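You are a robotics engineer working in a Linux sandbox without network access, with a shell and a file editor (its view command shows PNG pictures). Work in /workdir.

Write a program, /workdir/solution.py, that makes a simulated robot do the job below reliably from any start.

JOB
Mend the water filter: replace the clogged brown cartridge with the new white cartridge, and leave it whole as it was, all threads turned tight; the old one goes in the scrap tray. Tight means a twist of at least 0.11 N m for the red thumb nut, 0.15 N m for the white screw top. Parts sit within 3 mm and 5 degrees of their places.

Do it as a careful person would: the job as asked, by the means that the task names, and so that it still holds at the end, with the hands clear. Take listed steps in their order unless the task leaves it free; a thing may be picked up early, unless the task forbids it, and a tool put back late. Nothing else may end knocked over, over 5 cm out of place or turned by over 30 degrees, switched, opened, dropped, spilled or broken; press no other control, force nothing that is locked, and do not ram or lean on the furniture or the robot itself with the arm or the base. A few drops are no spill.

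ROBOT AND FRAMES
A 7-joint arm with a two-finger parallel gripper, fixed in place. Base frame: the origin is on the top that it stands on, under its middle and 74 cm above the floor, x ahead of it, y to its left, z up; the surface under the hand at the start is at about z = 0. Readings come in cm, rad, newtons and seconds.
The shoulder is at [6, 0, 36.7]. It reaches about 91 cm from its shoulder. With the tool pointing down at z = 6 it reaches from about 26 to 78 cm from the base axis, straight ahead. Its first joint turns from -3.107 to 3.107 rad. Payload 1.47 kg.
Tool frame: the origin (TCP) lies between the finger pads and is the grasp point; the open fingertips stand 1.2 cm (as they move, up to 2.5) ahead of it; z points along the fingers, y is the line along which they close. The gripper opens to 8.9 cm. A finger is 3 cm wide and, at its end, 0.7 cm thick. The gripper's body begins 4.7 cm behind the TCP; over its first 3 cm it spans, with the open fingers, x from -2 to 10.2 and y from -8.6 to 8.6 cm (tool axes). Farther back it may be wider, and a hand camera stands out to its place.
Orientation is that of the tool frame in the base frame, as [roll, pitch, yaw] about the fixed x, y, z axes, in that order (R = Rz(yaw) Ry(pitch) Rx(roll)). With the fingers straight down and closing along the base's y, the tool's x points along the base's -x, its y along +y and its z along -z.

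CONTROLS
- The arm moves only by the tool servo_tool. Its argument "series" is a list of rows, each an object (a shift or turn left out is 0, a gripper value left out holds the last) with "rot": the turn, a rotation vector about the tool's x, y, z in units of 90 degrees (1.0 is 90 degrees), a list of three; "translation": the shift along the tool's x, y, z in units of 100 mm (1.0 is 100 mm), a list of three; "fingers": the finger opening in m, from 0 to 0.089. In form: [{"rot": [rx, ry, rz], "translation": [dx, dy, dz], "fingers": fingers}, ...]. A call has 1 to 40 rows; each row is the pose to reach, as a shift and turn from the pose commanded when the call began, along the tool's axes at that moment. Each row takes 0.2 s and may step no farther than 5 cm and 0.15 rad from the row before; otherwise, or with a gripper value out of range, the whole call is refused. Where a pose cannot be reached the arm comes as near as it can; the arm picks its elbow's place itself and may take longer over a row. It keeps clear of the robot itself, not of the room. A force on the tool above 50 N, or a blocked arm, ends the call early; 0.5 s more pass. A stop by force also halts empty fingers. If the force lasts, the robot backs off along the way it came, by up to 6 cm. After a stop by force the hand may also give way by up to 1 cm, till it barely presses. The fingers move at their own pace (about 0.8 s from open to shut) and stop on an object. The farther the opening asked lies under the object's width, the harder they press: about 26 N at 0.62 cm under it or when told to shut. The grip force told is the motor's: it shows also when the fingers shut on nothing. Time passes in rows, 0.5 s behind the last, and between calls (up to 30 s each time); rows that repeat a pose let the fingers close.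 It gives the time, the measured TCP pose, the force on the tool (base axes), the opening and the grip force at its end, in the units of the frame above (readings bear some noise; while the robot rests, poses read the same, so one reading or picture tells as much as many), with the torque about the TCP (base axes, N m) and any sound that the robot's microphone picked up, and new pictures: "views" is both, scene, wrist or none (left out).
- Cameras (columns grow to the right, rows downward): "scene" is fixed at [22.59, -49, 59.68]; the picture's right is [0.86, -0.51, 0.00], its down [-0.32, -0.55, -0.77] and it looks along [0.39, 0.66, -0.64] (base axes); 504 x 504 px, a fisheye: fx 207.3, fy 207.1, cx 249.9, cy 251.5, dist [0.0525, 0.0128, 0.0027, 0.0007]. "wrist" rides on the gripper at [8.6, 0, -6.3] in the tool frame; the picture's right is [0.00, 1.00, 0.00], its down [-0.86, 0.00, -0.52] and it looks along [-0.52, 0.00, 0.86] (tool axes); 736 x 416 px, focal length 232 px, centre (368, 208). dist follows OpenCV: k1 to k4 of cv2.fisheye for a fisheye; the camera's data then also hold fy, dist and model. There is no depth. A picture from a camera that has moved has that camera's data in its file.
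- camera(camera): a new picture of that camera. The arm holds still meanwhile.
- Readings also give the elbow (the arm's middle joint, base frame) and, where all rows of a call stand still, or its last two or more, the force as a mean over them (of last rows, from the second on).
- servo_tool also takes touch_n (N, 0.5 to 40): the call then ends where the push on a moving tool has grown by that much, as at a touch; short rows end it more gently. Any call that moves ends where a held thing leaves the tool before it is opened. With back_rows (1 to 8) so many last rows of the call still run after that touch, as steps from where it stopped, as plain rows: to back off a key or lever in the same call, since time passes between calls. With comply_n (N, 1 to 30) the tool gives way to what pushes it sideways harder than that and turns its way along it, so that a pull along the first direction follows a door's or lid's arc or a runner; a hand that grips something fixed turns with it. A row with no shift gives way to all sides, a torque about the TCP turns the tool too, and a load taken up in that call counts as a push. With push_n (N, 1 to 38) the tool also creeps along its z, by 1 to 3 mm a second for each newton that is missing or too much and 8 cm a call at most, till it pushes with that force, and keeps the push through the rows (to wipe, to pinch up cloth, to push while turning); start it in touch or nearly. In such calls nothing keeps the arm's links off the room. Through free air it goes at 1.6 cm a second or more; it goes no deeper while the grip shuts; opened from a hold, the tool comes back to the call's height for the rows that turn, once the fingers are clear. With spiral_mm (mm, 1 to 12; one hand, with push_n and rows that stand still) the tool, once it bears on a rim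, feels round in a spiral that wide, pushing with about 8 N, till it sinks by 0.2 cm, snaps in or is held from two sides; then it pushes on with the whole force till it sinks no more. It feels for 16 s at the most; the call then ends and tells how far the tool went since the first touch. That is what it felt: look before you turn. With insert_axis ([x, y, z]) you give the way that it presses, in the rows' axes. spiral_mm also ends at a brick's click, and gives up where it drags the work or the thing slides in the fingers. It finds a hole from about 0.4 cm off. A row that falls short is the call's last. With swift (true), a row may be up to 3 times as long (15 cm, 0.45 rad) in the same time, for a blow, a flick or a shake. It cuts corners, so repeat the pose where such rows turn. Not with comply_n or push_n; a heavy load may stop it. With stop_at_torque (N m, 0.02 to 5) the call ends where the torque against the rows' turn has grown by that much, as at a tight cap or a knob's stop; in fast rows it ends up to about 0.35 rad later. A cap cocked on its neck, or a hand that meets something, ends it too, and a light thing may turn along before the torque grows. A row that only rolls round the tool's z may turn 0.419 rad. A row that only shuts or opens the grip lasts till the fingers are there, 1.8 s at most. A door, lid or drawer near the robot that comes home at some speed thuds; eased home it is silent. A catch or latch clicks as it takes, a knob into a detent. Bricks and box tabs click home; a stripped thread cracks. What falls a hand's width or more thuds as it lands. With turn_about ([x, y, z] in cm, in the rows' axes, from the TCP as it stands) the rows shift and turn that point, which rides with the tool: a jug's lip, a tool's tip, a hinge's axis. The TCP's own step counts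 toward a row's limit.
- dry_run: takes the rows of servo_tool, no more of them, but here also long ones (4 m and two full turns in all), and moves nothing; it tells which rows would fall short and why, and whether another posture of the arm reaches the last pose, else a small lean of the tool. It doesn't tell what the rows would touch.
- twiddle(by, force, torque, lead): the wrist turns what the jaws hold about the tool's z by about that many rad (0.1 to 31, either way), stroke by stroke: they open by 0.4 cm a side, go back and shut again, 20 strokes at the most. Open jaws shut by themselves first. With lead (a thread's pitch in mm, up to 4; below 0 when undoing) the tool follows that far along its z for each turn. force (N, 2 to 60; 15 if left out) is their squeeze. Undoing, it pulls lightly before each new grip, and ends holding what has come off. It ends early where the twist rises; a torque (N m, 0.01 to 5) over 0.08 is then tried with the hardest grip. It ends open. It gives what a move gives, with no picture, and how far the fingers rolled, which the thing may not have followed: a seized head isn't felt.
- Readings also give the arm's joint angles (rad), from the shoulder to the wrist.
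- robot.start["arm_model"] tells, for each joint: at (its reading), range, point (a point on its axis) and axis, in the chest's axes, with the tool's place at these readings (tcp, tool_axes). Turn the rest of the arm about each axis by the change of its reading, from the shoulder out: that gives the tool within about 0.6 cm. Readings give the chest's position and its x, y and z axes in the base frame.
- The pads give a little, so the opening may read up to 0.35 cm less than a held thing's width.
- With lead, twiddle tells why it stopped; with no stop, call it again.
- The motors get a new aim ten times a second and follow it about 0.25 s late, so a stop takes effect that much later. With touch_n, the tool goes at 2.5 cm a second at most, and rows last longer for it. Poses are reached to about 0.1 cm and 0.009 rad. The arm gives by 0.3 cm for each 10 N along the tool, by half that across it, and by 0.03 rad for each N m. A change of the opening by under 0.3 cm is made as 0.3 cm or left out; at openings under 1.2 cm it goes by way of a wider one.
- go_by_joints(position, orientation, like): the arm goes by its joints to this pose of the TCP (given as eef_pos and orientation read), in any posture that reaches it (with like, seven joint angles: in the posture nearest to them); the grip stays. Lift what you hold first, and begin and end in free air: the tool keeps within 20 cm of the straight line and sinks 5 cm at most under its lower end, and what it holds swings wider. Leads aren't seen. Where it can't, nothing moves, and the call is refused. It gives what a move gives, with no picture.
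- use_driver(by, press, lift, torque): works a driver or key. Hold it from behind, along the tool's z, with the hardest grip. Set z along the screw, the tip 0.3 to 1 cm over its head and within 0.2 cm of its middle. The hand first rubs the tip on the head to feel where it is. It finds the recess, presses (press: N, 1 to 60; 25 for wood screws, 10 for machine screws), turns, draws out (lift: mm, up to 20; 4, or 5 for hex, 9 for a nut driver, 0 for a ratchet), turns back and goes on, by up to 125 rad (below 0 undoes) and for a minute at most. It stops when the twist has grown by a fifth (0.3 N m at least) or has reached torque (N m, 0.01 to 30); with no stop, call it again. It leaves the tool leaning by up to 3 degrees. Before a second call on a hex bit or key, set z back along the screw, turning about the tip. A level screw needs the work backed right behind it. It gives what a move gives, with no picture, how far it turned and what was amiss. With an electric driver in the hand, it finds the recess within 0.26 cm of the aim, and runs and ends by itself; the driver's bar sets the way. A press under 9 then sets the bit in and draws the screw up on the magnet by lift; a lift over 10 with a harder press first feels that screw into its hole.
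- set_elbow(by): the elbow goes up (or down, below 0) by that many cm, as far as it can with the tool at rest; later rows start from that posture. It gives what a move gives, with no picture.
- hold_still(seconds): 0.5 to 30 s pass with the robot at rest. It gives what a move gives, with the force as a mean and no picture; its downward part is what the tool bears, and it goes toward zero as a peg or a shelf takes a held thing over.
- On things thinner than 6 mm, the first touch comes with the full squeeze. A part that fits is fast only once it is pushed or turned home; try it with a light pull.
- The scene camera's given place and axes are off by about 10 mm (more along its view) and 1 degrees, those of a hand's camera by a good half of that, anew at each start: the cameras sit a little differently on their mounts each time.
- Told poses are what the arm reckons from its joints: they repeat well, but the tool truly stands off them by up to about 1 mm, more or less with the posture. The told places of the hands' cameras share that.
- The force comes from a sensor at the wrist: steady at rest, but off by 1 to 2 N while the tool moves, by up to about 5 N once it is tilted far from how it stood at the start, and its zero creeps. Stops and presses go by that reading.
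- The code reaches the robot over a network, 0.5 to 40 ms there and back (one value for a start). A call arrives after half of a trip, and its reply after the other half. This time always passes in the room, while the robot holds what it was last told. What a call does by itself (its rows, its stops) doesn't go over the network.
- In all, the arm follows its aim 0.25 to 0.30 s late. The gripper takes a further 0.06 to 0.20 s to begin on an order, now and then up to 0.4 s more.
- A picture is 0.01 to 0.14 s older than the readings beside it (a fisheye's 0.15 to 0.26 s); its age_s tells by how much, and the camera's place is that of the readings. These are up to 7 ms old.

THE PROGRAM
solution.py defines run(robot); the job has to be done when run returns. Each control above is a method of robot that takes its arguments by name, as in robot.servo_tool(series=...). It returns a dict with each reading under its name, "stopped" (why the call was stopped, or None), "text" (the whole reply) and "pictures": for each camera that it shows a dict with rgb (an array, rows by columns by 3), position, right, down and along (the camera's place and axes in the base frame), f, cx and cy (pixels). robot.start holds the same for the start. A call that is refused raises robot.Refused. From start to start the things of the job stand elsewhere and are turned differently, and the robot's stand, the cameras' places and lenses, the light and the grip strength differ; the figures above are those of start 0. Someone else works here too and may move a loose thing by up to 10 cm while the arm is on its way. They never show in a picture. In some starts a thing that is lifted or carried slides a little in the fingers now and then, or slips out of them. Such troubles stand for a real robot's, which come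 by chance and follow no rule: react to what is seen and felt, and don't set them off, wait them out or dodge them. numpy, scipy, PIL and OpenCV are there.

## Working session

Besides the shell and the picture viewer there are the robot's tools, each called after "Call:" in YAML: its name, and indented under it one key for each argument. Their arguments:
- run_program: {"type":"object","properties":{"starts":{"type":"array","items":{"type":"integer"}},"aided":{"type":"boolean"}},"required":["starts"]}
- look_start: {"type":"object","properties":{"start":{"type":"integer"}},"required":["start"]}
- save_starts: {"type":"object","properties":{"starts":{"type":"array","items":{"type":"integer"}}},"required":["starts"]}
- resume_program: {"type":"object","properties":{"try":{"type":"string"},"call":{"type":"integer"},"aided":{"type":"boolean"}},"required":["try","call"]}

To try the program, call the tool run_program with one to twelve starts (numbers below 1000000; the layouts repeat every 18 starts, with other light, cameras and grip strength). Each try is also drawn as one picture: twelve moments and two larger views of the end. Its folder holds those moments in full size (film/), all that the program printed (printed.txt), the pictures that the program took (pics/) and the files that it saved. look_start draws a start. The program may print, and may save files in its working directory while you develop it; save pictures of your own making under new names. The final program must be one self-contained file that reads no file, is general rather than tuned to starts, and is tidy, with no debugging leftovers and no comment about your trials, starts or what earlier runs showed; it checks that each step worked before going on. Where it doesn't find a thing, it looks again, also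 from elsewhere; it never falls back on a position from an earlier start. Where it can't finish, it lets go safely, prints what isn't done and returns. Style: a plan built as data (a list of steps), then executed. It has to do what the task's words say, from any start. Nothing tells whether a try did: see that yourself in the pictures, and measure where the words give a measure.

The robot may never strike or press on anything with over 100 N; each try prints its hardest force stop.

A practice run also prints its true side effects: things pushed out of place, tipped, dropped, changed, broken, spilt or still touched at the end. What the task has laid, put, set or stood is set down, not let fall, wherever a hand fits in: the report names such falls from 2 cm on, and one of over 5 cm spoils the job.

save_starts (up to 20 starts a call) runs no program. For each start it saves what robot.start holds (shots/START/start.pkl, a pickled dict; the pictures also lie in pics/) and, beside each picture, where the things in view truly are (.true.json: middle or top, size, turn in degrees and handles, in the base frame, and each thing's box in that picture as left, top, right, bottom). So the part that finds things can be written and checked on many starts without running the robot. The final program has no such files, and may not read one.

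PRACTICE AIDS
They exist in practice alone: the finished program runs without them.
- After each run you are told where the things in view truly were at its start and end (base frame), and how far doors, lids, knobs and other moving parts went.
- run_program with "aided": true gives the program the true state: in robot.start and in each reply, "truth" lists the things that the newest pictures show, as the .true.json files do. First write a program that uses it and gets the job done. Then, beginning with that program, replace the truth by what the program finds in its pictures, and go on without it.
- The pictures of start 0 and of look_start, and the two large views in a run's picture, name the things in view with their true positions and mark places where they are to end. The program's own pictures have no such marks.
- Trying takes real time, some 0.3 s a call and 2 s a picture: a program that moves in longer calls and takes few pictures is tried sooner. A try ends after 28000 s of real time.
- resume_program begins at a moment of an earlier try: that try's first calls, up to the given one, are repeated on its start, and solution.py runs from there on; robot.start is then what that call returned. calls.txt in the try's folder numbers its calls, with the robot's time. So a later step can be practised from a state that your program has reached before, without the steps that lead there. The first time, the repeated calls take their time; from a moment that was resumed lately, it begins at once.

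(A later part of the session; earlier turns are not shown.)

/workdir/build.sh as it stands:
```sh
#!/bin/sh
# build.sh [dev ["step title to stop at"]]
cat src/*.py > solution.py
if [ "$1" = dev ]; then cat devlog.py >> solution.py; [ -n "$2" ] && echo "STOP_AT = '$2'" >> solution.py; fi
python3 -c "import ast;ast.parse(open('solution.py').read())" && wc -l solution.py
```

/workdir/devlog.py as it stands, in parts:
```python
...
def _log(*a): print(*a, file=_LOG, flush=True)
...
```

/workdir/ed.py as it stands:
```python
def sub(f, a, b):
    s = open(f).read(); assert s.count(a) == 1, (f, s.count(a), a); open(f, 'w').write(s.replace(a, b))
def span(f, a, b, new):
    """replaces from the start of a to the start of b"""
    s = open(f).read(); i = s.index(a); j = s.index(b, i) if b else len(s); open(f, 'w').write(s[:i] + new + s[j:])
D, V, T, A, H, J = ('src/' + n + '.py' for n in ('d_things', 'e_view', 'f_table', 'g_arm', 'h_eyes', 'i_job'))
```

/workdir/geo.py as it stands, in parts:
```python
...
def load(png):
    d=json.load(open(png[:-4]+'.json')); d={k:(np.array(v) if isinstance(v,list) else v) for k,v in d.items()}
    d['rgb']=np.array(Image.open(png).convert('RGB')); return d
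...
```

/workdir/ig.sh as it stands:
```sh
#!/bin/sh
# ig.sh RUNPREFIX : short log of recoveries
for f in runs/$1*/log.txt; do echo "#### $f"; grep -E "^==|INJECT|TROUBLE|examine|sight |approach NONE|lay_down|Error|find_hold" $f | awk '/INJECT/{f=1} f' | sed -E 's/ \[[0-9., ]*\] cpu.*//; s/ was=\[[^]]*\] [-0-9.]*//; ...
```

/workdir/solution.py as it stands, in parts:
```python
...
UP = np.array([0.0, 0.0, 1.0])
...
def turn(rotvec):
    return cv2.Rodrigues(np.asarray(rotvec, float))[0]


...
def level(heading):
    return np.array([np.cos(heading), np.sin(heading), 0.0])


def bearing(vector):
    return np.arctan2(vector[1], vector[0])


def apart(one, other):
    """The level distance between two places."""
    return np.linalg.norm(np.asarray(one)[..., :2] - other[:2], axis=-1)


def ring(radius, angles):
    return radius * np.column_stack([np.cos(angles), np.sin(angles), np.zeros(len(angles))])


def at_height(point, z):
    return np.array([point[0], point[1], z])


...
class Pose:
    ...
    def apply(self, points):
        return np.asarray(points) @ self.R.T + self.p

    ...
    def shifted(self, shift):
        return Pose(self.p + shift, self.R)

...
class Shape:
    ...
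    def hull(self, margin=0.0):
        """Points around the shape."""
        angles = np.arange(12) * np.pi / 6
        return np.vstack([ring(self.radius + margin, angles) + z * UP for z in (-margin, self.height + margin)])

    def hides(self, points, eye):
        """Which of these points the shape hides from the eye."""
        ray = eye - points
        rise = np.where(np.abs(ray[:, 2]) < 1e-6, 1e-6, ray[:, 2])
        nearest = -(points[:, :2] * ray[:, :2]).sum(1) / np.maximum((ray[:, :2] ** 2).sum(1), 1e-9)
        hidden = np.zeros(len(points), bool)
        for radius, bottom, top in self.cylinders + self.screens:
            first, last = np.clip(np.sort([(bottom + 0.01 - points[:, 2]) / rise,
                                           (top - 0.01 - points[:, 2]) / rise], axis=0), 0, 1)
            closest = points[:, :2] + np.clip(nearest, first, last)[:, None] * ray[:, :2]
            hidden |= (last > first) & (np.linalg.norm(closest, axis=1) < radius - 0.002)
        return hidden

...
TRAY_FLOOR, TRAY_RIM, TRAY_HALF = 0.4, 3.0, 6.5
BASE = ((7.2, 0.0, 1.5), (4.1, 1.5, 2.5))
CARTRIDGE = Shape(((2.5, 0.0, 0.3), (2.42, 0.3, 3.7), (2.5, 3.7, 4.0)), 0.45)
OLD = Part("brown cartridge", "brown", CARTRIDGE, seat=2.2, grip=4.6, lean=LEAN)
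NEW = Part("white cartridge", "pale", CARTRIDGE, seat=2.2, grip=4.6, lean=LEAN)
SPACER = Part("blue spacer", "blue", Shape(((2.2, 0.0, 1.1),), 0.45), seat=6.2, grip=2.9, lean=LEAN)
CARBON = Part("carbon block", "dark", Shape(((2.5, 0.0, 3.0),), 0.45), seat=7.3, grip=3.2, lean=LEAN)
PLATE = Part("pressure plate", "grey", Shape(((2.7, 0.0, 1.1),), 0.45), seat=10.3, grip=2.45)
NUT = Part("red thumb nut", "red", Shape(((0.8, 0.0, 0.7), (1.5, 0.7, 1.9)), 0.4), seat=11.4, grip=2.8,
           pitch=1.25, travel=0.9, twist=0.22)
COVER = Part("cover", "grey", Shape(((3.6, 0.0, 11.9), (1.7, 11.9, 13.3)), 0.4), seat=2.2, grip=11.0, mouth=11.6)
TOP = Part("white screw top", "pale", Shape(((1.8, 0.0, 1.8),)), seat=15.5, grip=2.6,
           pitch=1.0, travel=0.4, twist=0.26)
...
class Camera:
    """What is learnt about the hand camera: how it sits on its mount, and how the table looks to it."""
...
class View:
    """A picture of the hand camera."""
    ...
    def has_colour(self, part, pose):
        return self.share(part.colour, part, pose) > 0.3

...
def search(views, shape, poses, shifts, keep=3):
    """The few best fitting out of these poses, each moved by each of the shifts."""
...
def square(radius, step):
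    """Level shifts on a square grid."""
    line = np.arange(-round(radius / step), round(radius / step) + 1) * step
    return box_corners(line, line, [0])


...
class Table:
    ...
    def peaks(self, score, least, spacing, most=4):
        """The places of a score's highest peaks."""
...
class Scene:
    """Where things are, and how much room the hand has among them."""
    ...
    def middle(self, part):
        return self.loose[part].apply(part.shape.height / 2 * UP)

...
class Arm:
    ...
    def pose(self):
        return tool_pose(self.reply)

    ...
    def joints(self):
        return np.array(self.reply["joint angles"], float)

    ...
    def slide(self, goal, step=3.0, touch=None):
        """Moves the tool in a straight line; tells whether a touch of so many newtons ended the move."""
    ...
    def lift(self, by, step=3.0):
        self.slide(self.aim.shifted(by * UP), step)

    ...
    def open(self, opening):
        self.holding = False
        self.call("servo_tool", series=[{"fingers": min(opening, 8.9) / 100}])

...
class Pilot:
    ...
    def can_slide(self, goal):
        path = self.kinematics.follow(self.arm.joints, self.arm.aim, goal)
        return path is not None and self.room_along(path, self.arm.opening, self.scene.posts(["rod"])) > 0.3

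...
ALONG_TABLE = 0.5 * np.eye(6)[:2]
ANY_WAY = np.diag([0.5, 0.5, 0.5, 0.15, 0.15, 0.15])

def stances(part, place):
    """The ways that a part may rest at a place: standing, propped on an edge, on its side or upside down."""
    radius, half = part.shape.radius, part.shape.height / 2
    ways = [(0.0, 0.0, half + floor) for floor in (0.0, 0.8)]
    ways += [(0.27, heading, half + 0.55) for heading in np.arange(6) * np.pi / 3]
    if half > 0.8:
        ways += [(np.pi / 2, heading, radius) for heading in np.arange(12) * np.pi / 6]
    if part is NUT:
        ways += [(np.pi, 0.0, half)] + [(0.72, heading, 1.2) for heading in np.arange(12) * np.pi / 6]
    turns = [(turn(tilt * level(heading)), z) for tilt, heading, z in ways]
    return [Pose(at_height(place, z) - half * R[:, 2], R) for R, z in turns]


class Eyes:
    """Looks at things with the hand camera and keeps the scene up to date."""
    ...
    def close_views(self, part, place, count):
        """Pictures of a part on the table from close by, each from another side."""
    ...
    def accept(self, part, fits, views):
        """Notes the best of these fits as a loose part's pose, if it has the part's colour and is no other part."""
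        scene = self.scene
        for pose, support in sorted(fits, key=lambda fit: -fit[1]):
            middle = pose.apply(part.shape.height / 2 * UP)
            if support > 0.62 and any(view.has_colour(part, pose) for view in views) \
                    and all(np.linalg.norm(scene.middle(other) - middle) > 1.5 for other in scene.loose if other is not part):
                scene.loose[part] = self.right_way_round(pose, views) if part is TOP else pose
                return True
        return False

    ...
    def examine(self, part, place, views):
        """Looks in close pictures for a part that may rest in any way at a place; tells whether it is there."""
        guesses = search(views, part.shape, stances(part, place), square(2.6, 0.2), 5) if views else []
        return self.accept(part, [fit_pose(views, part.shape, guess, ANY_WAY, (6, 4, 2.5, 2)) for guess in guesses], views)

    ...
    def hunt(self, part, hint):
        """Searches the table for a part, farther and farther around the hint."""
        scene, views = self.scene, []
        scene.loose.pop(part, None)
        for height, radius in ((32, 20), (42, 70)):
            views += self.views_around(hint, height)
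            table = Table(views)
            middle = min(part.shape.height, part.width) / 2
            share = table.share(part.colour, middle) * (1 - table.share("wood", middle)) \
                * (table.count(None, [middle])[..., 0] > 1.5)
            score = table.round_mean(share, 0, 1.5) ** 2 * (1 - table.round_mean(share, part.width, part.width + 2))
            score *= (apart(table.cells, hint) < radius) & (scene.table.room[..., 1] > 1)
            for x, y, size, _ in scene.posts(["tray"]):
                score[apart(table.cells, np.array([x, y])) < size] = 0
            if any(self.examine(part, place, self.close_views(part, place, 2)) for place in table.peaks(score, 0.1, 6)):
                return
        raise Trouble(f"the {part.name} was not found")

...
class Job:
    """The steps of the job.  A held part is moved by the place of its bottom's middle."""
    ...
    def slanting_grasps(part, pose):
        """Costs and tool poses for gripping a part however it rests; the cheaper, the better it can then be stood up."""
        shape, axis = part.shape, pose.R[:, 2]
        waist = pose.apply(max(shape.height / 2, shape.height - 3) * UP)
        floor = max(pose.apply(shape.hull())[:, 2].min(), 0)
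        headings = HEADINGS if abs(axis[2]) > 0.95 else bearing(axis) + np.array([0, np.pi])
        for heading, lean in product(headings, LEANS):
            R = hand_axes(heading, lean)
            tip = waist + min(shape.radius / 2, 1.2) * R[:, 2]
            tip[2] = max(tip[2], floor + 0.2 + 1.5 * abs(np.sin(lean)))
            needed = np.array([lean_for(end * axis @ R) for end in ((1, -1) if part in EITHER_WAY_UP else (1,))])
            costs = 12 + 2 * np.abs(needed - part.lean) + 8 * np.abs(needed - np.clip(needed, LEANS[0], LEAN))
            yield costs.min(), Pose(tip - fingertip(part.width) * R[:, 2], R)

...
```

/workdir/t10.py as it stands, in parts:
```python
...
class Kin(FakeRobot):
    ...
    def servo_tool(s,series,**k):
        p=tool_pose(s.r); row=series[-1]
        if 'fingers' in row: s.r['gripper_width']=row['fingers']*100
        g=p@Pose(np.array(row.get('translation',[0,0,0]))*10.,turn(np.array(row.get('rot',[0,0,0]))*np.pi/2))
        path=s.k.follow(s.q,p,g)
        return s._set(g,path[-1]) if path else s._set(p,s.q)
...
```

```bash
cd /workdir; ./build.sh; ./ig.sh 041 50
```

```text
1614 solution.py
#### runs/041_start36/log.txt
INJECT cover misplaced
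== unscrew the thumb nut
 find_hold nut dev=[-0.11 0.02 -0.08] pitch=0.5 mytilt=0.6 err=[-0.14 0.01 -0.14] tilt=0
 find_hold nut dev=[-0.1 0.04 -0.04] pitch=0.2 mytilt=0.2 err=[-0.11 0.07 -0.2 ] tilt=0
== screw the thumb nut tight
 sight nut True [ 8.16 -60.93 0.95] mytilt=0.0 err=[ 0.06 0.07 -0.05] tilt=0
INJECT impossible nut
 find_hold nut dev=[-0.13 0.02 -0.13] pitch=-0.3 mytilt=0.3 err=[-0.11 0.23 -0.13] tilt=0
== fit the cover
 sight cover False true=(array([ -2.2, -45.1, 6.7]), 0)
 examine cover True [ -2.16 -44.94 6.65] mytilt=0.3 err=[ 0.04 0.16 -0.05] tilt=0
INJECT cover 0.65 [ -8.12 -41.95 4.1 ]
!! TROUBLE the part slipped out of the fingers
 examine cover True [ -0.39 -46.77 3.61] mytilt=89.8 err=[0.01 0.23 0.01] tilt=90
 find_hold cover dev=[6.73 0.02 2.64] pitch=-41.6 mytilt=0.4 err=[-0.02 0.1 0.08] tilt=0
 sight cover True [ -1.97 -42.8 6.65] mytilt=0.0 err=[ 0.03 0.2 -0.05] tilt=0
 find_hold cover dev=[ 0.03 0.04 -0.01] pitch=0.1 mytilt=0.2 err=[ 0.04 0.07 -0.01] tilt=0
== screw the top tight
INJECT pretend flipped top
 sight top True [ 14.07 -53.03 0.9 ] mytilt=180.0 err=[-0.03 0.07 0. ] tilt=0
 approach NONE
 approach NONE
 lay_down top at [ 14. -55.01 6.94] lean=0.55
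 sight top False true=(array([ 14.2, -55.2, 1.8]), 90)
INJECT pretend flipped top
 examine top True [ 14.24 -55.04 1.77] mytilt=90.9 err=[ 0.04 0.16 -0.03] tilt=90
 approach NONE
 approach NONE
 lay_down top at [ -2.01 -42.98 6.94] lean=-1.05
INJECT now upside down top
 sight top True [ -1.44 -42.45 0.9 ] mytilt=180.0 err=[0.06 0.15 0. ] tilt=180
 approach NONE
 approach NONE
 lay_down top at [ 7.95 -40.97 7.01] lean=0.55
 sight top False true=(array([ 8.2, -41.2, 1.8]), 90)
 examine top True [ 8.14 -41.05 1.88] mytilt=90.9 err=[-0.06 0.15 0.08] tilt=90
!! TROUBLE the arm fell short (out of reach)
 sight top True [ 8.14 -41.06 1.88] mytilt=90.9 err=[-0.06 0.14 0.08] tilt=90
 approach NONE
 approach NONE
 approach NONE
 approach NONE
 approach NONE
 approach NONE
 approach NONE
 lay_down top at [ 7.98 -44.81 6.97] lean=-0.00
 sight top True [ 8.24 -46.19 0.9 ] mytilt=0.0 err=[0.04 0.11 0. ] tilt=0
 find_hold top dev=[-0.04 0.02 -0.07] pitch=0.6 mytilt=0.4 err=[-0.16 0.06 -0.05] tilt=0
== lift the hand clear
#### runs/041_start37/log.txt
INJECT cover misplaced
== unscrew the thumb nut
 find_hold nut dev=[-0.18 0.02 -0.05] pitch=1.1 mytilt=1.2 err=[ 0.18 0.01 -0.24] tilt=0
== screw the thumb nut tight
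 sight nut True [45.81 33.02 0.95] mytilt=0.0 err=[-0.09 0.02 -0.05] tilt=0
 sight cover False true=(array([46. , 17. , 6.7]), 0)
 examine cover True [45.9 17. 6.61] mytilt=0.2 err=[-0.1 0. -0.09] tilt=0
INJECT nut 0.8 [47.58 31.69 3.15]
!! TROUBLE the part slipped out of the fingers
 examine nut True [47.82 32.33 1.13] mytilt=39.2 err=[ 0.02 0.03 -0.07] tilt=41
 find_hold nut dev=[-0.09 0.01 -0.48] pitch=10.3 mytilt=2.9 err=[ 0.11 -0.13 -0.21] tilt=2
 sight nut True [45.88 33.09 0.95] mytilt=0.0 err=[-0.02 -0.01 -0.05] tilt=0
 find_hold nut dev=[-0. 0.06 -0.03] pitch=0.1 mytilt=0.1 err=[-0.07 0.03 0.02] tilt=1
== fit the cover
 sight cover True [45.9 17.02 6.61] mytilt=0.2 err=[-0.1 0.02 -0.09] tilt=0
INJECT cover 0.65 [44.01 10.58 4.22]
!! TROUBLE the part slipped out of the fingers
 examine cover False true=(array([50.5, 17.4, 3.6]), 90)
 examine cover True [50.4 17.39 3.65] mytilt=90.2 err=[-0.1 -0.01 0.05] tilt=90
 find_hold cover dev=[-9.69 -0.01 7.03] pitch=72.3 mytilt=0.8 err=[ 0.05 -0.21 0.02] tilt=0
 sight cover True [47.85 23.16 6.65] mytilt=0.0 err=[-0.05 -0.04 -0.05] tilt=0
 find_hold cover dev=[-0.17 0.02 -0.05] pitch=-0.2 mytilt=0.2 err=[-0.01 0.07 -0.13] tilt=0
== screw the top tight
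INJECT pretend flipped top
 sight top True [37.94 39.03 0.9 ] mytilt=180.0 err=[-0.06 -0.07 0. ] tilt=0
 approach NONE
 approach NONE
 lay_down top at [36.01 35. 7.06] lean=0.55
 sight top False true=(array([34.9, 36.3, 1.8]), 90)
INJECT pretend flipped top
 examine top True [34.9 36.35 1.82] mytilt=91.2 err=[-0. 0.05 0.02] tilt=90
 approach NONE
 approach NONE
 lay_down top at [46. 32.96 7.03] lean=-1.05
INJECT now upside down top
 sight top True [46.13 32.5 0.9 ] mytilt=180.0 err=[-0.07 -0. 0. ] tilt=180
 approach NONE
 approach NONE
 lay_down top at [40.07 44.99 7.04] lean=0.55
 sight top False true=(array([40.7, 45.8, 1.8]), 90)
 examine top True [40.66 45.81 1.79] mytilt=90.9 err=[-0.04 0.01 -0.01] tilt=90
 approach NONE
 approach NONE
 lay_down top at [47.93 22.9 6.94] lean=0.55
!! TROUBLE the top sits badly in the fingers
 sight top True [47.93 23.16 0.9 ] mytilt=0.0 err=[-0.07 -0.04 0. ] tilt=0
 find_hold top dev=[-0.08 -0.01 -0.04] pitch=-0.1 mytilt=0.2 err=[ 0.05 -0.06 -0.11] tilt=0
== lift the hand clear
#### runs/041_start38/log.txt
INJECT cover misplaced
== unscrew the thumb nut
 find_hold nut dev=[-0.09 -0.03 -0.17] pitch=0.3 mytilt=0.4 err=[ 0.01 -0.08 -0.02] tilt=0
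== screw the thumb nut tight
 sight nut True [ 36.1 -59.04 0.95] mytilt=0.0 err=[ 0. -0.04 -0.05] tilt=0
INJECT nut 0.8 [ 38.14 -59. 3.07]
!! TROUBLE the part slipped out of the fingers
 examine nut True [ 43.68 -58.98 0.98] mytilt=179.6 
 approach NONE
 approach NONE
 lay_down nut at [ 9.94 -51.01 7.03] lean=0.55
 sight nut False true=(array([ 10.2, -51. , 1.5]), 90)
 examine nut True [ 10.12 -50.93 1.5 ] mytilt=89.7 err=[-0.08 0.07 0. ] tilt=90
 sight cover False true=(array([ 3.4, -45.2, 6.7]), 0)
 examine cover True [ 3.37 -45.17 6.66] mytilt=0.0 err=[-0.03 0.03 -0.04] tilt=0
 approach NONE
 approach NONE
 lay_down nut at [ 36.11 -58.92 6.9 ] lean=-1.05
 sight nut False true=(array([ 34.6, -58. , 1.2]), 41)
 examine nut True [ 34.52 -57.95 1.17] mytilt=39.9 err=[-0.08 0.05 -0.03] tilt=41
 find_hold nut dev=[-0.26 -0.02 -0.37] pitch=-6.7 mytilt=1.3 err=[-0.02 0.13 -0.07] tilt=2
 sight nut True [ 16.04 -39.02 0.95] mytilt=0.0 err=[-0.06 -0.02 -0.05] tilt=0
 find_hold nut dev=[-0.05 -0.02 -0.01] pitch=0.0 mytilt=0.1 err=[-0. 0.11 -0.02] tilt=0
== fit the cover
 sight cover True [ 3.36 -45.15 6.66] mytilt=0.0 err=[-0.04 0.05 -0.04] tilt=0
INJECT cover 0.65 [ -3.2 -46.46 4.2 ]
!! TROUBLE the part slipped out of the fingers
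 examine cover True [ 3.44 -44.51 3.62] mytilt=89.6 err=[-0.06 -0.01 0.02] tilt=90
 find_hold cover dev=[ 8.35 -0.02 4.5 ] pitch=-55.4 mytilt=0.3 err=[-0.04 -0.05 0.08] tilt=0
 sight cover True [ 4.02 -40.92 6.65] mytilt=0.0 err=[-0.08 0.08 -0.05] tilt=0
!! TROUBLE the part slipped out of the fingers
 sight white cartridge True [ 23.95 -11.01 2.72] mytilt=16.6 err=[-0.05 -0.01 0.12] tilt=17
INJECT pretend flipped top
 sight top True [ 19.97 -51.07 0.9 ] mytilt=180.0 err=[-0.03 0.03 0. ] tilt=0
 examine cover True [ -2.8 -49.42 3.53] mytilt=89.4 err=[-0.1 -0.02 -0.07] tilt=90
 approach NONE
 approach NONE
 lay_down cover at [ 4.09 -40.96 6.92] lean=0.55
 sight cover False true=(array([ 1.1, -43.8, 3.6]), 90)
 examine cover True [ 1.12 -43.72 3.63] mytilt=89.9 err=[0.02 0.08 0.03] tilt=90
 approach NONE
 find_hold cover dev=[-9.76 0. 7.18] pitch=71.9 mytilt=0.8 err=[-0.05 0.08 0.09] tilt=1
 sight cover False true=(array([ 5.1, -57.1, 6.7]), 0)
 examine cover False true=(array([ 5.1, -57.1, 6.7]), 0)
 examine cover True [ 5.07 -57.08 6.7 ] mytilt=0.1 err=[-0.03 0.02 -0. ] tilt=0
 find_hold cover dev=[ 0.01 -0.01 -0. ] pitch=0.2 mytilt=0.2 err=[-0.02 0.03 0.04] tilt=0
== screw the top tight
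INJECT pretend flipped top
 sight top True [ 19.97 -51.06 0.9 ] mytilt=180.0 err=[-0.03 0.04 0. ] tilt=0
 approach NONE
#### runs/041_start49/log.txt
INJECT cover misplaced
== unscrew the thumb nut
 find_hold nut dev=[ 0.01 -0.03 -0.04] pitch=-0.9 mytilt=1.1 err=[ 0. -0.05 -0.06] tilt=0
== screw the thumb nut tight
 sight nut True [ 48.01 -47.07 0.95] mytilt=0.0 err=[ 0.01 -0.07 -0.05] tilt=0
INJECT nut 0.8 [ 50.04 -47.18 3.11]
!! TROUBLE the part slipped out of the fingers
 examine nut True [ 55.44 -46.96 0.2 ] mytilt=1.6 err=[ 0.04 -0.06 -0.8 ] tilt=180
 find_hold nut dev=[-0.14 -0. -1.28] pitch=0.1 mytilt=0.1 err=[-0.03 -0.15 -0.82] tilt=180
 find_hold nut dev=[-0.75 0.01 -1.08] pitch=34.9 mytilt=34.8 err=[-0.17 -0. -0.82] tilt=180
 find_hold nut dev=[-0.8 0.02 -1.23] pitch=35.0 mytilt=0.4 err=[-0.08 -0.32 -0.99] tilt=145
 sight nut False true=None
 examine nut True [ 47.99 -47.08 0.18] mytilt=2.9 
 find_hold nut dev=[-0.13 -0.02 -0.88] pitch=0.0 mytilt=0.3 err=[-0.04 -0.13 -0.91] tilt=180
 find_hold nut dev=[-0.16 0. -0.9 ] pitch=-0.0 mytilt=0.3 err=[ 0.05 -0.2 -0.93] tilt=180
 find_hold nut dev=[-0.92 0.04 -0.74] pitch=36.5 mytilt=36.5 err=[ 0.12 -0.38 -0.93] tilt=180
 find_hold nut dev=[-0.84 0.03 -0.79] pitch=36.4 mytilt=0.1 err=[ 0.11 0.37 -1.01] tilt=143
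 sight nut False true=(array([ 46.3, -19.1, 1. ]), 180)
 examine nut True [ 46.32 -19.27 0.51] mytilt=2.2 err=[ 0.32 0.03 -0.49] tilt=180
 sight cover False true=(array([ 51.9, -18.4, 6.7]), 0)
 examine cover True [ 51.89 -18.4 6.65] mytilt=0.2 err=[-0.01 -0. -0.05] tilt=0
 find_hold nut dev=[-2.18 -0.02 -0.69] pitch=46.4 mytilt=0.5 err=[ 0.05 -0.13 -0.99] tilt=178
 find_hold nut dev=[-2.21 -0.02 -0.69] pitch=46.1 mytilt=0.3 err=[ 0.07 -0.08 -0.96] tilt=178
 find_hold nut dev=[-2.2 -0.01 -0.68] pitch=45.6 mytilt=0.4 err=[ 0.07 0.05 -1. ] tilt=178
 approach NONE
 find_hold nut dev=[-2.19 -0.02 -0.7 ] pitch=45.2 mytilt=0.6 err=[ 0.11 -0.07 -1.01] tilt=177
 approach NONE
 lay_down nut at [ 45.97 -54.94 6.56] lean=-0.85
 sight nut False true=None
 examine nut True [ 45.93 -54.88 0.2 ] mytilt=1.8 
 approach NONE
 find_hold nut dev=[-0.68 0.01 -0.53] pitch=35.3 mytilt=35.6 err=[-0.13 -0.13 -0.79] tilt=180
 approach NONE
 find_hold nut dev=[-0.66 0.04 -0.7 ] pitch=35.7 mytilt=0.4 err=[-0.42 -0.04 -0.82] tilt=145
!! TROUBLE the nut sits badly in the fingers
 sight cover True [ 51.9 -18.41 6.65] mytilt=0.2 err=[ 0. -0.01 -0.05] tilt=0
 sight white cartridge True [ 30.72 -71.06 2.83] mytilt=0.1 err=[ 0.02 -0.06 0.03] tilt=0
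INJECT pretend flipped top
 sight top True [ 44.08 -37.12 0.9 ] mytilt=180.0 err=[-0.02 -0.02 0. ] tilt=0
 sight nut False true=None
 examine nut True [ 17.45 -59.34 0.88] mytilt=179.8 
 approach NONE
 approach NONE
 approach NONE
 lay_down nut at [ 19.97 -60.92 6.91] lean=0.55
 sight nut False true=(array([ 20.1, -60.9, 1.5]), 90)
 examine nut True [ 20.04 -60.91 1.44] mytilt=89.7 err=[-0.06 -0.01 -0.06] tilt=90
 approach NONE
 approach NONE
 approach NONE
```

```bash
cd /workdir; awk '/== screw the top/{f=1} f' runs/041_start38/log.txt | grep -v go_by | sed -E 's/ joints allow.*\]//; s/ +/ /g' | cut -c1-170 | sed -n 14,75p; echo; grep -B6 "fell short" runs/041_start36/log.txt | sed -E 's/ +/ /g' | cut -c1-220; ./ig.sh 041_start49 200 | tail -22
```

```text
 approach NONE [] cpu4.5
 #476 servo t=1365.4 p=[ 13.93 -46.63 9.21] F=[ 0.2 -0.3 -0.5] w=3.55 g=16.8 
 #479 servo t=1370.5 p=[ 14.21 -41. 9.13] F=[-0.1 0.2 -0.4] w=3.55 g=16.1 
 approach [ 14.14 -41. 3.18] head=3.14 [] cpu6.3
 #480 servo t=1375.5 p=[ 14.21 -41.02 3.16] F=[ 0. 0.4 -0.6] w=3.55 g=16.2 touch stopped in row 22: the force on the tool changed by as much as was asked; the commanded p
 #481 servo t=1376.6 p=[ 14.22 -41.02 3.16] F=[ 0. 0.3 -0.4] w=5.8 g=0.0 
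 #482 servo t=1377.9 p=[ 14.23 -40.95 10.19] F=[ 0.1 0.3 -0.3] w=5.8 g=0.0 
 lay_down white screw top at [ 16.09 -40.96 7.01] lean=0.55 [] cpu12.5
 #483 servo t=1378.7 p=[ 14.24 -40.99 10.2 ] F=[ 0.2 0.2 -0.2] w=5.8 g=0.1 
 approach [ 16.08 -40.4 10.16] head=-1.57 [] cpu0.3
 #485 pic93 t=1381.5
 sight white screw top False true=(array([ 16.1, -40.2, 1.8]), 90) [0.4] cpu0.4
 approach [ 17.79 -42.05 32. ] head=-0.53 [] cpu0.1
 #488 pic94 t=1385.7
 approach [ 13.67 -38.42 32. ] head=1.07 [] cpu0.1
 #491 pic95 t=1389.7
 approach [ 14.96 -44.41 32. ] head=-3.13 [] cpu0.1
 #496 pic96 t=1398.8
 approach [ 16.6 -40.22 10.16] head=2.83 [] cpu0.4
 #498 pic97 t=1401.7
 approach [ 16.22 -39.4 10.16] head=-1.88 [] cpu0.2
 #501 pic98 t=1405.8
INJECT pretend flipped white screw top
 examine white screw top True [ 16.03 -40.14 1.82] mytilt=90.7 err=[-0.07 0.06 0.02] tilt=90 [0.89, 0.89, 0.47, 0.46, 0.47] cpu0.4
 approach [ 16.5 -40.14 3.34] head=3.14 [] cpu0.1
 #504 servo t=1413.2 p=[ 16.5 -40.18 3.36] F=[-0.3 0.3 -0.4] w=5.8 g=0.0 touch
 #505 servo t=1414.5 p=[ 16.46 -40.11 3.38] F=[-0.1 0.1 -0.3] w=3.55 g=18.9 
 #506 servo t=1415.4 p=[ 16.45 -40.12 3.94] F=[-0.3 0.5 -0.8] w=3.55 g=18.2 
 #507 servo t=1417.0 p=[ 18.65 -40.15 10.04] F=[-0.2 0.3 -0.4] w=3.55 g=18.5 
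 approach NONE [] cpu1.4
 approach NONE [] cpu0.3
!! TROUBLE the part slipped out of the fingers
 #510 servo t=1436.1 p=[ 8.43 -49.01 9.32] F=[-0.1 0.2 -0.5] w=5.8 g=0.1 
 #511 servo t=1437.5 p=[ 8.45 -48.94 21.18] F=[ 0. 0.4 -0.9] w=5.8 g=0.1 heard: thud, thud
 #512 servo t=1438.2 p=[ 8.46 -48.99 21.18] F=[-0.1 0.4 -0.6] w=5.8 g=0.1 
 approach [ 10.98 -49.85 32. ] head=-1.24 [] cpu0.1
 #514 pic99 t=1440.5
 approach [ 5.64 -46.8 32. ] head=0.86 [] cpu0.1
 #517 pic100 t=1445.3
 approach [ 5.65 -52.92 32. ] head=2.94 [] cpu0.1
 #522 pic101 t=1454.3
 approach [ 10.98 -49.85 42. ] head=-1.24 [] cpu0.1
 #525 pic102 t=1459.4
 approach [ 5.64 -46.8 42. ] head=0.86 [] cpu0.1
 #528 pic103 t=1464.2
 approach [ 4.23 -48.34 42. ] head=-2.34 [] cpu0.1
 #532 pic104 t=1471.2
 approach [ 0.23 -16.43 10.49] head=1.88 [] cpu1.9
 #543 pic105 t=1487.6
 #544 servo t=1489.4 p=[ -1.36 -20.93 16.46] F=[-0.3 0.4 -0.4] w=5.8 g=0.0 
 #550 servo t=1501.4 p=[ -1.89 -12.04 13.08] F=[-0.7 0.2 0. ] w=5.8 g=0.0 out of reach, approached as far as the arm can: row 3 (row 3: the arm would meet the robot's bod
 #552 servo t=1504.5 p=[ -1.91 -12.04 19.06] F=[-0.6 0.2 -0.6] w=5.8 g=0.1 
 #558 servo t=1515.2 p=[ 0.22 -16.39 10.51] F=[-0.5 0.3 -0.2] w=5.8 g=0.0 
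 approach [ 0.23 -16.43 10.49] head=1.88 [] cpu2.8
 #559 pic106 t=1515.9
 examine white screw top False true=(array([ 56.6, 73.5, -73.1]), 180) [0.02, 0.02, 0.03, 0.02, 0.02] cpu0.3
 #560 servo t=1518.3 p=[ 0.23 -16.44 13.5 ] F=[-0.4 0.4 -0.6] w=5.8 g=0.0 
 #562 servo t=1521.1 p=[27.05 -7.84 10.14] F=[-0.1 0.4 -0.1] w=5.8 g=0.2 
 approach [27.02 -7.86 10.16] head=-1.57 [] cpu1.1
 #563 pic107 t=1521.8
 #564 servo t=1525.5 p=[27.02 -7.9 40.19] F=[-0.3 0.2 -0.6] w=5.8 g=0.0 
 #568 servo t=1534.3 p=[29.3 -7.71 12.04] F=[-0.3 0.1 -0.6] w=5.8 g=0.1 

 #335 servo t=1116.5 p=[ 8.38 -40.48 28.23] F=[ 0.5 -0.1 0.3] w=5.76 g=0.2 joints allow a turn about the tool's z of: [2.443, -3.665]
 #336 go_by t=1118.3 p=[ 19.64 -44.64 20.08] F=[ 0.4 -0.3 0.4] w=5.76 g=0.1 q=[-0.77 0.05 -0.44 2.58 0.54 0.09 0.32] 
 #337 go_by t=1120.1 p=[ 11.64 -42.27 27.35] F=[0.3 0.1 0.3] w=5.76 g=0.1 q=[ 0.13 0.25 -1.02 2.81 1.09 -0.76 -0.09] 
 #338 servo t=1123.0 p=[ 10.53 -34. 6.3 ] F=[ 0.6 -0.2 0.6] w=5.76 g=0.1 joints allow a turn about the tool's z of: [0.0, -0.175]
 approach [ 8.59 -39.74 2.81] head=-1.90 [] cpu0.2
 #339 servo t=1123.7 p=[ 10.56 -34.07 6.25] F=[ 0.3 -0.3 0.6] w=5.76 g=0.1 touch out of reach, approached as far as the arm can: row 1 (row 1: the arm would meet the robot's body; short by 0.5 cm and 0.0 rad) joints allo
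!! TROUBLE the arm fell short (out of reach)
 lay_down top at [42.02 -8.98 6.92] lean=0.55
 sight top False true=(array([42.1, -8.9, 1.8]), 90)
 examine top True [42.06 -8.91 1.79] mytilt=90.0 err=[-0.04 -0.01 -0.01] tilt=90
 approach NONE
 approach NONE
 approach NONE
 lay_down top at [ 52.01 -15.03 7. ] lean=-1.05
!! TROUBLE the top sits badly in the fingers
 sight top True [ 52.11 -14.97 0.9 ] mytilt=180.0 err=[ 0.01 -0.07 0. ] tilt=180
 approach NONE
 approach NONE
 approach NONE
 lay_down top at [ 52. -14.98 6.98] lean=0.55
 sight top False true=(array([ 52.1, -15. , 1.8]), 90)
 examine top True [ 52.06 -15. 1.8 ] mytilt=89.6 err=[-0.04 -0. -0. ] tilt=90
 approach NONE
 approach NONE
 approach NONE
 lay_down top at [ 31.97 -32.9 6.97] lean=-1.05
 sight top True [ 32.05 -32.87 0.9 ] mytilt=0.0 err=[-0.05 -0.07 0. ] tilt=0
 find_hold top dev=[ 0.03 -0.03 -0.03] pitch=-0.7 mytilt=0.9 err=[ 0.05 -0.02 -0.04] tilt=0
== lift the hand clear
```

```bash
cd /workdir; cat > /tmp/e3.py <<'E'
from ed import *
sub(D, '''    def hides(self''', '''    def lowest(self, pose):
        """The height of the shape's lowest point at this pose."""
        rise, spread = pose.R[2, 2], np.hypot(*pose.R[:2, 2])
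        return pose.p[2] + min(z * rise - radius * spread for radius, *ends in self.cylinders for z in ends)

    def hides(self''')
sub(H, '''        """Notes the best of these fits as a loose part's pose, if it has the part's colour and is no other part."""''',
'''        """Notes the best fit that is above the table, has the part's colour and is no other part as the part's pose."""''')
sub(H, '''            if support > 0.62 and any(view.has_colour(part, pose) for view in views) \\
                    and all(np.linalg.norm(scene.middle(other) - middle) > 1.5 for other in scene.loose if other is not part):
''', '''            taken = any(np.linalg.norm(scene.middle(other) - middle) < 1.5 for other in scene.loose if other is not part)
            if support > 0.62 and part.shape.lowest(pose) > -0.3 and not taken \\
                    and any(view.has_colour(part, pose) for view in views):
''')
sub(J, '''        floor = max(pose.apply(shape.hull())[:, 2].min(), 0)
''', '''        floor = max(shape.lowest(pose), 0)
''')
E
PYTHONPATH=. python3 /tmp/e3.py; ./build.sh; python3 - <<'E'
import glob,re,numpy as np
from solution import *
parts={p.name:p for p in (OLD,NEW,SPACER,CARBON,PLATE,NUT,COVER,TOP)}
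out=[]
for f in glob.glob('runs/0[234]*/log.txt'):
    for l in open(f):
        m=re.match(r' examine (.*) True \[(.*?)\] mytilt=(\S+)',l)
        if m:
            p=parts[m[1]]; z=float(m[2].split()[2]); R=turn([np.radians(float(m[3])),0,0])
            out.append((round(float(p.shape.lowest(Pose(z*UP-p.shape.height/2*R[:,2],R))),2),f[5:16],m[1],m[3]))
print(len(out)); print(*sorted(out)[:14],sep='\n')
E
cat > t25.py <<'E'
# re-run examine on the recorded pairs of close views of the nut
import glob, pickle, json, re, numpy as np
from PIL import Image
from solution import *
for run in sorted(glob.glob('runs/041_*') + glob.glob('runs/035_*')):
    R = pickle.load(open(run + '/replies.pkl', 'rb')); P = sorted(glob.glob(run + '/pics/*wrist.png')); pics = []
    for l in open(run + '/log.txt'):
        m = re.match(r'   #\d+ pic(\d+)', l)
        if m: pics.append(int(m[1]))
        m = re.match(r' examine red thumb nut True \[(.*?)\] mytilt=(\S+)(.*?tilt=(\d+))?', l)
        if m:
            views = []
            for k in pics[-2:]:
                r = R[k - 1]; pic = json.load(open(P[k][:-4] + '.json')); pic['rgb'] = np.array(Image.open(P[k]).convert('RGB'))
                cam = Camera(); cam.error = Pose(*r['error']); cam.wood = r['wood']; views.append(View(r | {'pictures': {'wrist': pic}}, cam))
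            e = Eyes.__new__(Eyes); e.scene = Scene(); place = at_height(np.array(m[1].split(), float) + 0.4, 0)
            ok = e.examine(NUT, place, views)
            print(run[5:], 'true', m[4], 'was', m[2], 'now', ok and (round(float(np.degrees(np.arccos(e.scene.loose[NUT].R[2, 2])))), e.scene.middle(NUT)[2].round(2)))
E
python3 t25.py
```

```text
1620 solution.py
126
(-0.81, '041_start49', 'red thumb nut', '2.9')
(-0.77, '041_start49', 'red thumb nut', '1.6')
(-0.77, '041_start49', 'red thumb nut', '1.8')
(-0.71, '028_start57', 'white screw top', '160.3')
(-0.47, '041_start49', 'red thumb nut', '2.2')
(-0.25, '035_start39', 'red thumb nut', '19.1')
(-0.18, '035_start39', 'cover', '89.0')
(-0.16, '021_start0/', 'blue spacer', '2.7')
(-0.14, '041_start38', 'cover', '89.4')
(-0.11, '037_start11', 'carbon block', '0.4')
(-0.11, '041_start37', 'red thumb nut', '39.2')
(-0.1, '033_start90', 'blue spacer', '2.1')
(-0.08, '027_start10', 'blue spacer', '1.4')
(-0.08, '041_start49', 'red thumb nut', '179.8')
035_start37 true 90 was 89.4 now (89, np.float64(1.46))
035_start38 true 90 was 90.0 now (87, np.float64(1.95))
035_start39 true 41 was 19.1 now (41, np.float64(1.1))
041_start37 true 41 was 39.2 now (39, np.float64(1.13))
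041_start38 true None was 179.6 now (179, np.float64(0.98))
041_start38 true 90 was 89.7 now (90, np.float64(1.47))
041_start38 true 41 was 39.9 now (40, np.float64(1.17))
041_start49 true 180 was 1.6 now (179, np.float64(0.92))
041_start49 true None was 2.9 now (180, np.float64(0.9))
041_start49 true 180 was 2.2 now (179, np.float64(1.2))
041_start49 true None was 1.8 now (180, np.float64(0.93))
041_start49 true None was 179.8 now (180, np.float64(0.87))
041_start49 true 90 was 89.7 now (90, np.float64(1.44))
```

```bash
cd /workdir; cat > /tmp/e4.py <<'E'
from ed import *
sub(H, '''    return [Pose(at_height(place, z) - half * R[:, 2], R) for R, z in turns]''', '''    return [Pose(place + z * UP - half * R[:, 2], R) for R, z in turns]''')
sub(H, '''            taken = any(np.linalg.norm(scene.middle(other) - middle) < 1.5 for other in scene.loose if other is not part)
''', '''            taken = apart(middle, scene.filter) < 3.5 \\
                or any(np.linalg.norm(scene.middle(other) - middle) < 1.5 for other in scene.loose if other is not part)
''')
sub(H, '''        guesses = search(views, part.shape, stances(part, place), square(2.6, 0.2), 5) if views else []
''', '''        floors = (0.0, BASE_TOP) if views and apart(place, self.scene.filter) < 8 else (0.0,) * bool(views)
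        guesses = [guess for floor in floors
                   for guess in search(views, part.shape, stances(part, at_height(place, floor)), square(2.6, 0.2), 5)]
''')
sub(H, '''            if any(self.examine(part, place, self.close_views(part, place, 2)) for place in table.peaks(score, 0.1, 6)):
                return
''', '''            places = table.peaks(score, 0.1, 6)
            if height == 32 and apart(hint, scene.filter) < radius:  # on the filter's base, colour tells little
                places += list(scene.filter + ring(7, bearing(hint - scene.filter) + AROUND))
            if any(self.examine(part, place, self.close_views(part, place, 2)) for place in places):
                return
''')
sub(H, '''ANY_WAY =''', '''AROUND = np.array([0, 1, -1, 2, -2, 3, -3, 4]) * np.pi / 4
ANY_WAY =''')
sub(D, '''BASE = ((7.2, 0.0, 1.5), (4.1, 1.5, 2.5))''', '''BASE_TOP = 1.5
BASE = ((7.2, 0.0, BASE_TOP), (4.1, BASE_TOP, 2.5))''')
E
PYTHONPATH=. python3 /tmp/e4.py; cat >> inject.py <<'E'
DROP = (); _DROPPED = set()
_take = Job.take_off
def _itake(self, part):
    _take(self, part)
    if part in DROP and part not in _DROPPED:
        _DROPPED.add(part); arm = self.arm
        rng = np.random.default_rng(int(abs(arm.joints.sum()) * 1000))
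        for _ in range(20):
            goal = arm.aim.shifted(rng.uniform(3, 8.5) * level(rng.uniform(0, 6.28)))
            if self.pilot.can_slide(goal): break
        arm.slide(goal); _log("INJECT drop", part.name, self.bottom - self.scene.filter)
        arm.robot.servo_tool(series=[{"fingers": min(part.width + 1.0, 8.9) / 100}])
        arm.lift(1)
Job.take_off = _itake
E
./build.sh dev; cat inject.py >> solution.py; cat >> solution.py <<'E'
TOPPLE = {}; DROP = (TOP, NUT, PLATE); PLAN[2] = (PLAN[2][0], _aside, COVER)
PLAN = [PLAN[i] for i in (0, 1, 2, 3, 4, 11, 12, 13, 14, 15)]
E
```

```text
1701 solution.py
```

Call:
run_program:
  starts: [41,42,45,46]
  aided: true

```text
start 41: the program ran to its end; ended at 1061 s after 393 calls; force stops 0; side effects: none; picture: runs/042_start41/film.png
truly, at the start (base frame, cm): water filter base middle [30.9, -39.5, 8.3], turned -88.0 degrees; new white cartridge middle [15.9, -12.2, 2.7], turned -8.0 degrees; blue spacer middle [30.9, -39.5, 6.7], turned -88.0 degrees; carbon block middle [30.9, -39.5, 8.8], turned -88.0 degrees; pressure plate middle [30.9, -39.5, 10.8], turned -88.0 degrees; filter cover middle [30.9, -39.5, 8.9], turned -88.0 degrees; red thumb nut middle [30.9, -39.5, 12.3], turned -88.0 degrees; white screw top middle [30.9, -39.5, 16.4], turned -88.0 degrees; clogged brown cartridge middle [30.9, -39.5, 4.2], turned -88.0 degrees; filter scrap top [21.1, -61.1, 0.4], turned -87.0 degrees; scrap tray middle [21.1, -61.1, 1.5], turned -87.0 degrees
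truly, at the end (base frame, cm): water filter base middle [30.9, -39.5, 8.3], turned -88.0 degrees; new white cartridge middle [15.9, -12.2, 2.7], turned -8.0 degrees; blue spacer middle [31.0, -39.6, 6.7], turned -87.0 degrees; carbon block middle [30.9, -39.4, 8.8], turned -86.0 degrees; pressure plate middle [30.9, -39.6, 10.8], turned 148.0 degrees; filter cover middle [30.9, -39.6, 8.9], turned -123.0 degrees; red thumb nut middle [30.9, -39.5, 12.3], turned -20.0 degrees; white screw top middle [26.3, -47.2, 1.8], turned -41.0 degrees; clogged brown cartridge middle [31.0, -39.6, 4.2], turned -87.0 degrees; filter scrap top [21.1, -61.1, 0.4], turned -87.0 degrees; scrap tray middle [21.1, -61.1, 1.5], turned -87.0 degrees; water filter leaflet middle [52.5, -38.2, 13.3], turned -95.0 degrees
unscrew the top: the part slipped out of the fingers
unscrew the top: the white screw top was not gripped
unscrew the thumb nut: the part slipped out of the fingers
unscrew the thumb nut: the red thumb nut was not gripped
take off the pressure plate: the part slipped out of the fingers
screw the top tight: the white screw top was not gripped
screw the top tight: the white screw top was not gripped
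screw the top tight: the white screw top was not gripped
FAILED screw the top tight
The filter is mended.

start 42: the program ran to its end; ended at 1384 s after 567 calls; force stops 0; side effects: none; picture: runs/042_start42/film.png
truly, at the start (base frame, cm): water filter base middle [32.5, 31.3, 8.3], turned 124.0 degrees; new white cartridge middle [32.4, 6.4, 2.8], turned 16.0 degrees; blue spacer middle [32.5, 31.3, 6.7], turned 124.0 degrees; carbon block middle [32.5, 31.3, 8.8], turned 124.0 degrees; pressure plate middle [32.5, 31.3, 10.8], turned 124.0 degrees; filter cover middle [32.5, 31.3, 8.9], turned 124.0 degrees; red thumb nut middle [32.5, 31.3, 12.3], turned 124.0 degrees; white screw top middle [32.5, 31.3, 16.4], turned 124.0 degrees; clogged brown cartridge middle [32.5, 31.3, 4.2], turned 124.0 degrees; filter scrap top [27.9, 59.4, 0.4], turned 108.0 degrees; water filter leaflet middle [0.1, 43.5, 13.3], turned 110.0 degrees; scrap tray middle [27.9, 59.4, 1.5], turned 108.0 degrees
truly, at the end (base frame, cm): water filter base middle [32.5, 31.3, 8.3], turned 124.0 degrees; new white cartridge middle [32.4, 6.4, 2.8], turned 16.0 degrees; carbon block middle [32.5, 31.3, 8.8], turned 124.0 degrees; pressure plate middle [32.6, 31.3, 10.8], turned 109.0 degrees; filter cover middle [32.5, 31.4, 8.9], turned -106.0 degrees; red thumb nut middle [24.4, 48.2, 1.5], turned 53.0 degrees; white screw top middle [32.5, 31.3, 16.4], turned -85.0 degrees; clogged brown cartridge middle [32.5, 31.3, 4.2], turned 124.0 degrees; filter scrap top [27.9, 58.3, 0.4], turned 108.0 degrees; cartridge board middle [27.9, 9.2, 0.4], turned 98.0 degrees; water filter leaflet middle [0.1, 43.5, 13.3], turned 110.0 degrees; scrap tray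 middle [27.9, 58.3, 1.5], turned 108.0 degrees
unscrew the top: the part slipped out of the fingers
take off the cover: the part slipped out of the fingers
take off the cover: the cover was not gripped
unscrew the thumb nut: the part slipped out of the fingers
unscrew the thumb nut: the red thumb nut was not gripped
take off the pressure plate: the part slipped out of the fingers
screw the thumb nut tight: the red thumb nut was not gripped
screw the thumb nut tight: the red thumb nut was not gripped
screw the thumb nut tight: the red thumb nut was not gripped
FAILED screw the thumb nut tight
fit the cover: the cover was not gripped
fit the cover: the cover was not gripped
The filter is mended.

start 45: the program ran to its end; ended at 1126 s after 425 calls; force stops 0; side effects: none; picture: runs/042_start45/film.png
truly, at the start (base frame, cm): water filter base middle [17.2, 34.9, 8.3], turned 38.0 degrees; new white cartridge middle [25.7, 11.2, 2.8], turned -125.0 degrees; carbon block middle [17.2, 34.9, 8.8], turned 38.0 degrees; pressure plate middle [17.2, 34.9, 10.8], turned 38.0 degrees; filter cover middle [17.2, 34.9, 8.9], turned 38.0 degrees; white screw top middle [17.2, 34.9, 16.4], turned 38.0 degrees; clogged brown cartridge middle [17.2, 34.9, 4.2], turned 38.0 degrees; filter scrap top [25.4, 64.3, 0.4], turned 93.0 degrees; cartridge board middle [28.8, 14.0, 0.4], turned 100.0 degrees
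truly, at the end (base frame, cm): water filter base middle [17.2, 34.9, 8.3], turned 38.0 degrees; new white cartridge middle [25.5, 11.5, 2.8], turned -125.0 degrees; carbon block middle [17.1, 34.9, 8.8], turned 37.0 degrees; pressure plate middle [17.1, 34.9, 10.8], turned 106.0 degrees; filter cover middle [17.2, 34.9, 8.9], turned -16.0 degrees; red thumb nut middle [17.2, 34.9, 12.3], turned 168.0 degrees; white screw top middle [18.5, 26.1, 0.9], turned 93.0 degrees; clogged brown cartridge middle [17.2, 35.0, 4.2], turned 39.0 degrees; filter scrap top [25.4, 64.3, 0.4], turned 93.0 degrees; cartridge board middle [28.8, 14.0, 0.4], turned 100.0 degrees
unscrew the top: the part slipped out of the fingers
unscrew the top: the white screw top was not gripped
unscrew the thumb nut: the part slipped out of the fingers
unscrew the thumb nut: the red thumb nut was not gripped
take off the pressure plate: the part slipped out of the fingers
screw the top tight: the white screw top was not gripped
screw the top tight: the white screw top was not gripped
screw the top tight: the white screw top was not gripped
FAILED screw the top tight
The filter is mended.

start 46: the program ran to its end; ended at 1573 s after 520 calls; force stops 0; side effects: none; picture: runs/042_start46/film.png
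truly, at the start (base frame, cm): water filter base middle [30.4, -45.7, 8.3], turned -75.0 degrees; new white cartridge middle [22.8, -26.4, 2.8], turned 99.0 degrees; blue spacer middle [30.4, -45.7, 6.7], turned -75.0 degrees; carbon block middle [30.4, -45.7, 8.8], turned -75.0 degrees; pressure plate middle [30.4, -45.7, 10.8], turned -75.0 degrees; filter cover middle [30.4, -45.7, 8.9], turned -75.0 degrees; red thumb nut middle [30.4, -45.7, 12.3], turned -75.0 degrees; white screw top middle [30.4, -45.7, 16.4], turned -75.0 degrees; clogged brown cartridge middle [30.4, -45.7, 4.2], turned -75.0 degrees; filter scrap top [21.6, -67.8, 0.4], turned -108.0 degrees
truly, at the end (base frame, cm): water filter base middle [30.4, -45.7, 8.3], turned -74.0 degrees; new white cartridge middle [22.8, -26.4, 2.8], turned 99.0 degrees; pressure plate middle [30.4, -45.8, 10.8], turned -69.0 degrees; filter cover middle [30.4, -45.7, 8.9], turned -111.0 degrees; red thumb nut middle [30.4, -45.7, 12.3], turned -173.0 degrees; white screw top middle [30.4, -45.7, 16.4], turned -48.0 degrees; clogged brown cartridge middle [30.4, -45.7, 4.2], turned -75.0 degrees; filter scrap top [21.6, -67.8, 0.4], turned -108.0 degrees; water filter leaflet middle [54.7, -36.1, 13.3], turned -92.0 degrees; cartridge board middle [20.7, -24.8, 0.4], turned -93.0 degrees; scrap tray middle [21.6, -67.8, 1.5], turned -108.0 degrees
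unscrew the top: the part slipped out of the fingers
unscrew the thumb nut: the part slipped out of the fingers
unscrew the thumb nut: the part slipped out of the fingers
take off the pressure plate: the part slipped out of the fingers
screw the top tight: the part slipped out of the fingers
The filter is mended.
```

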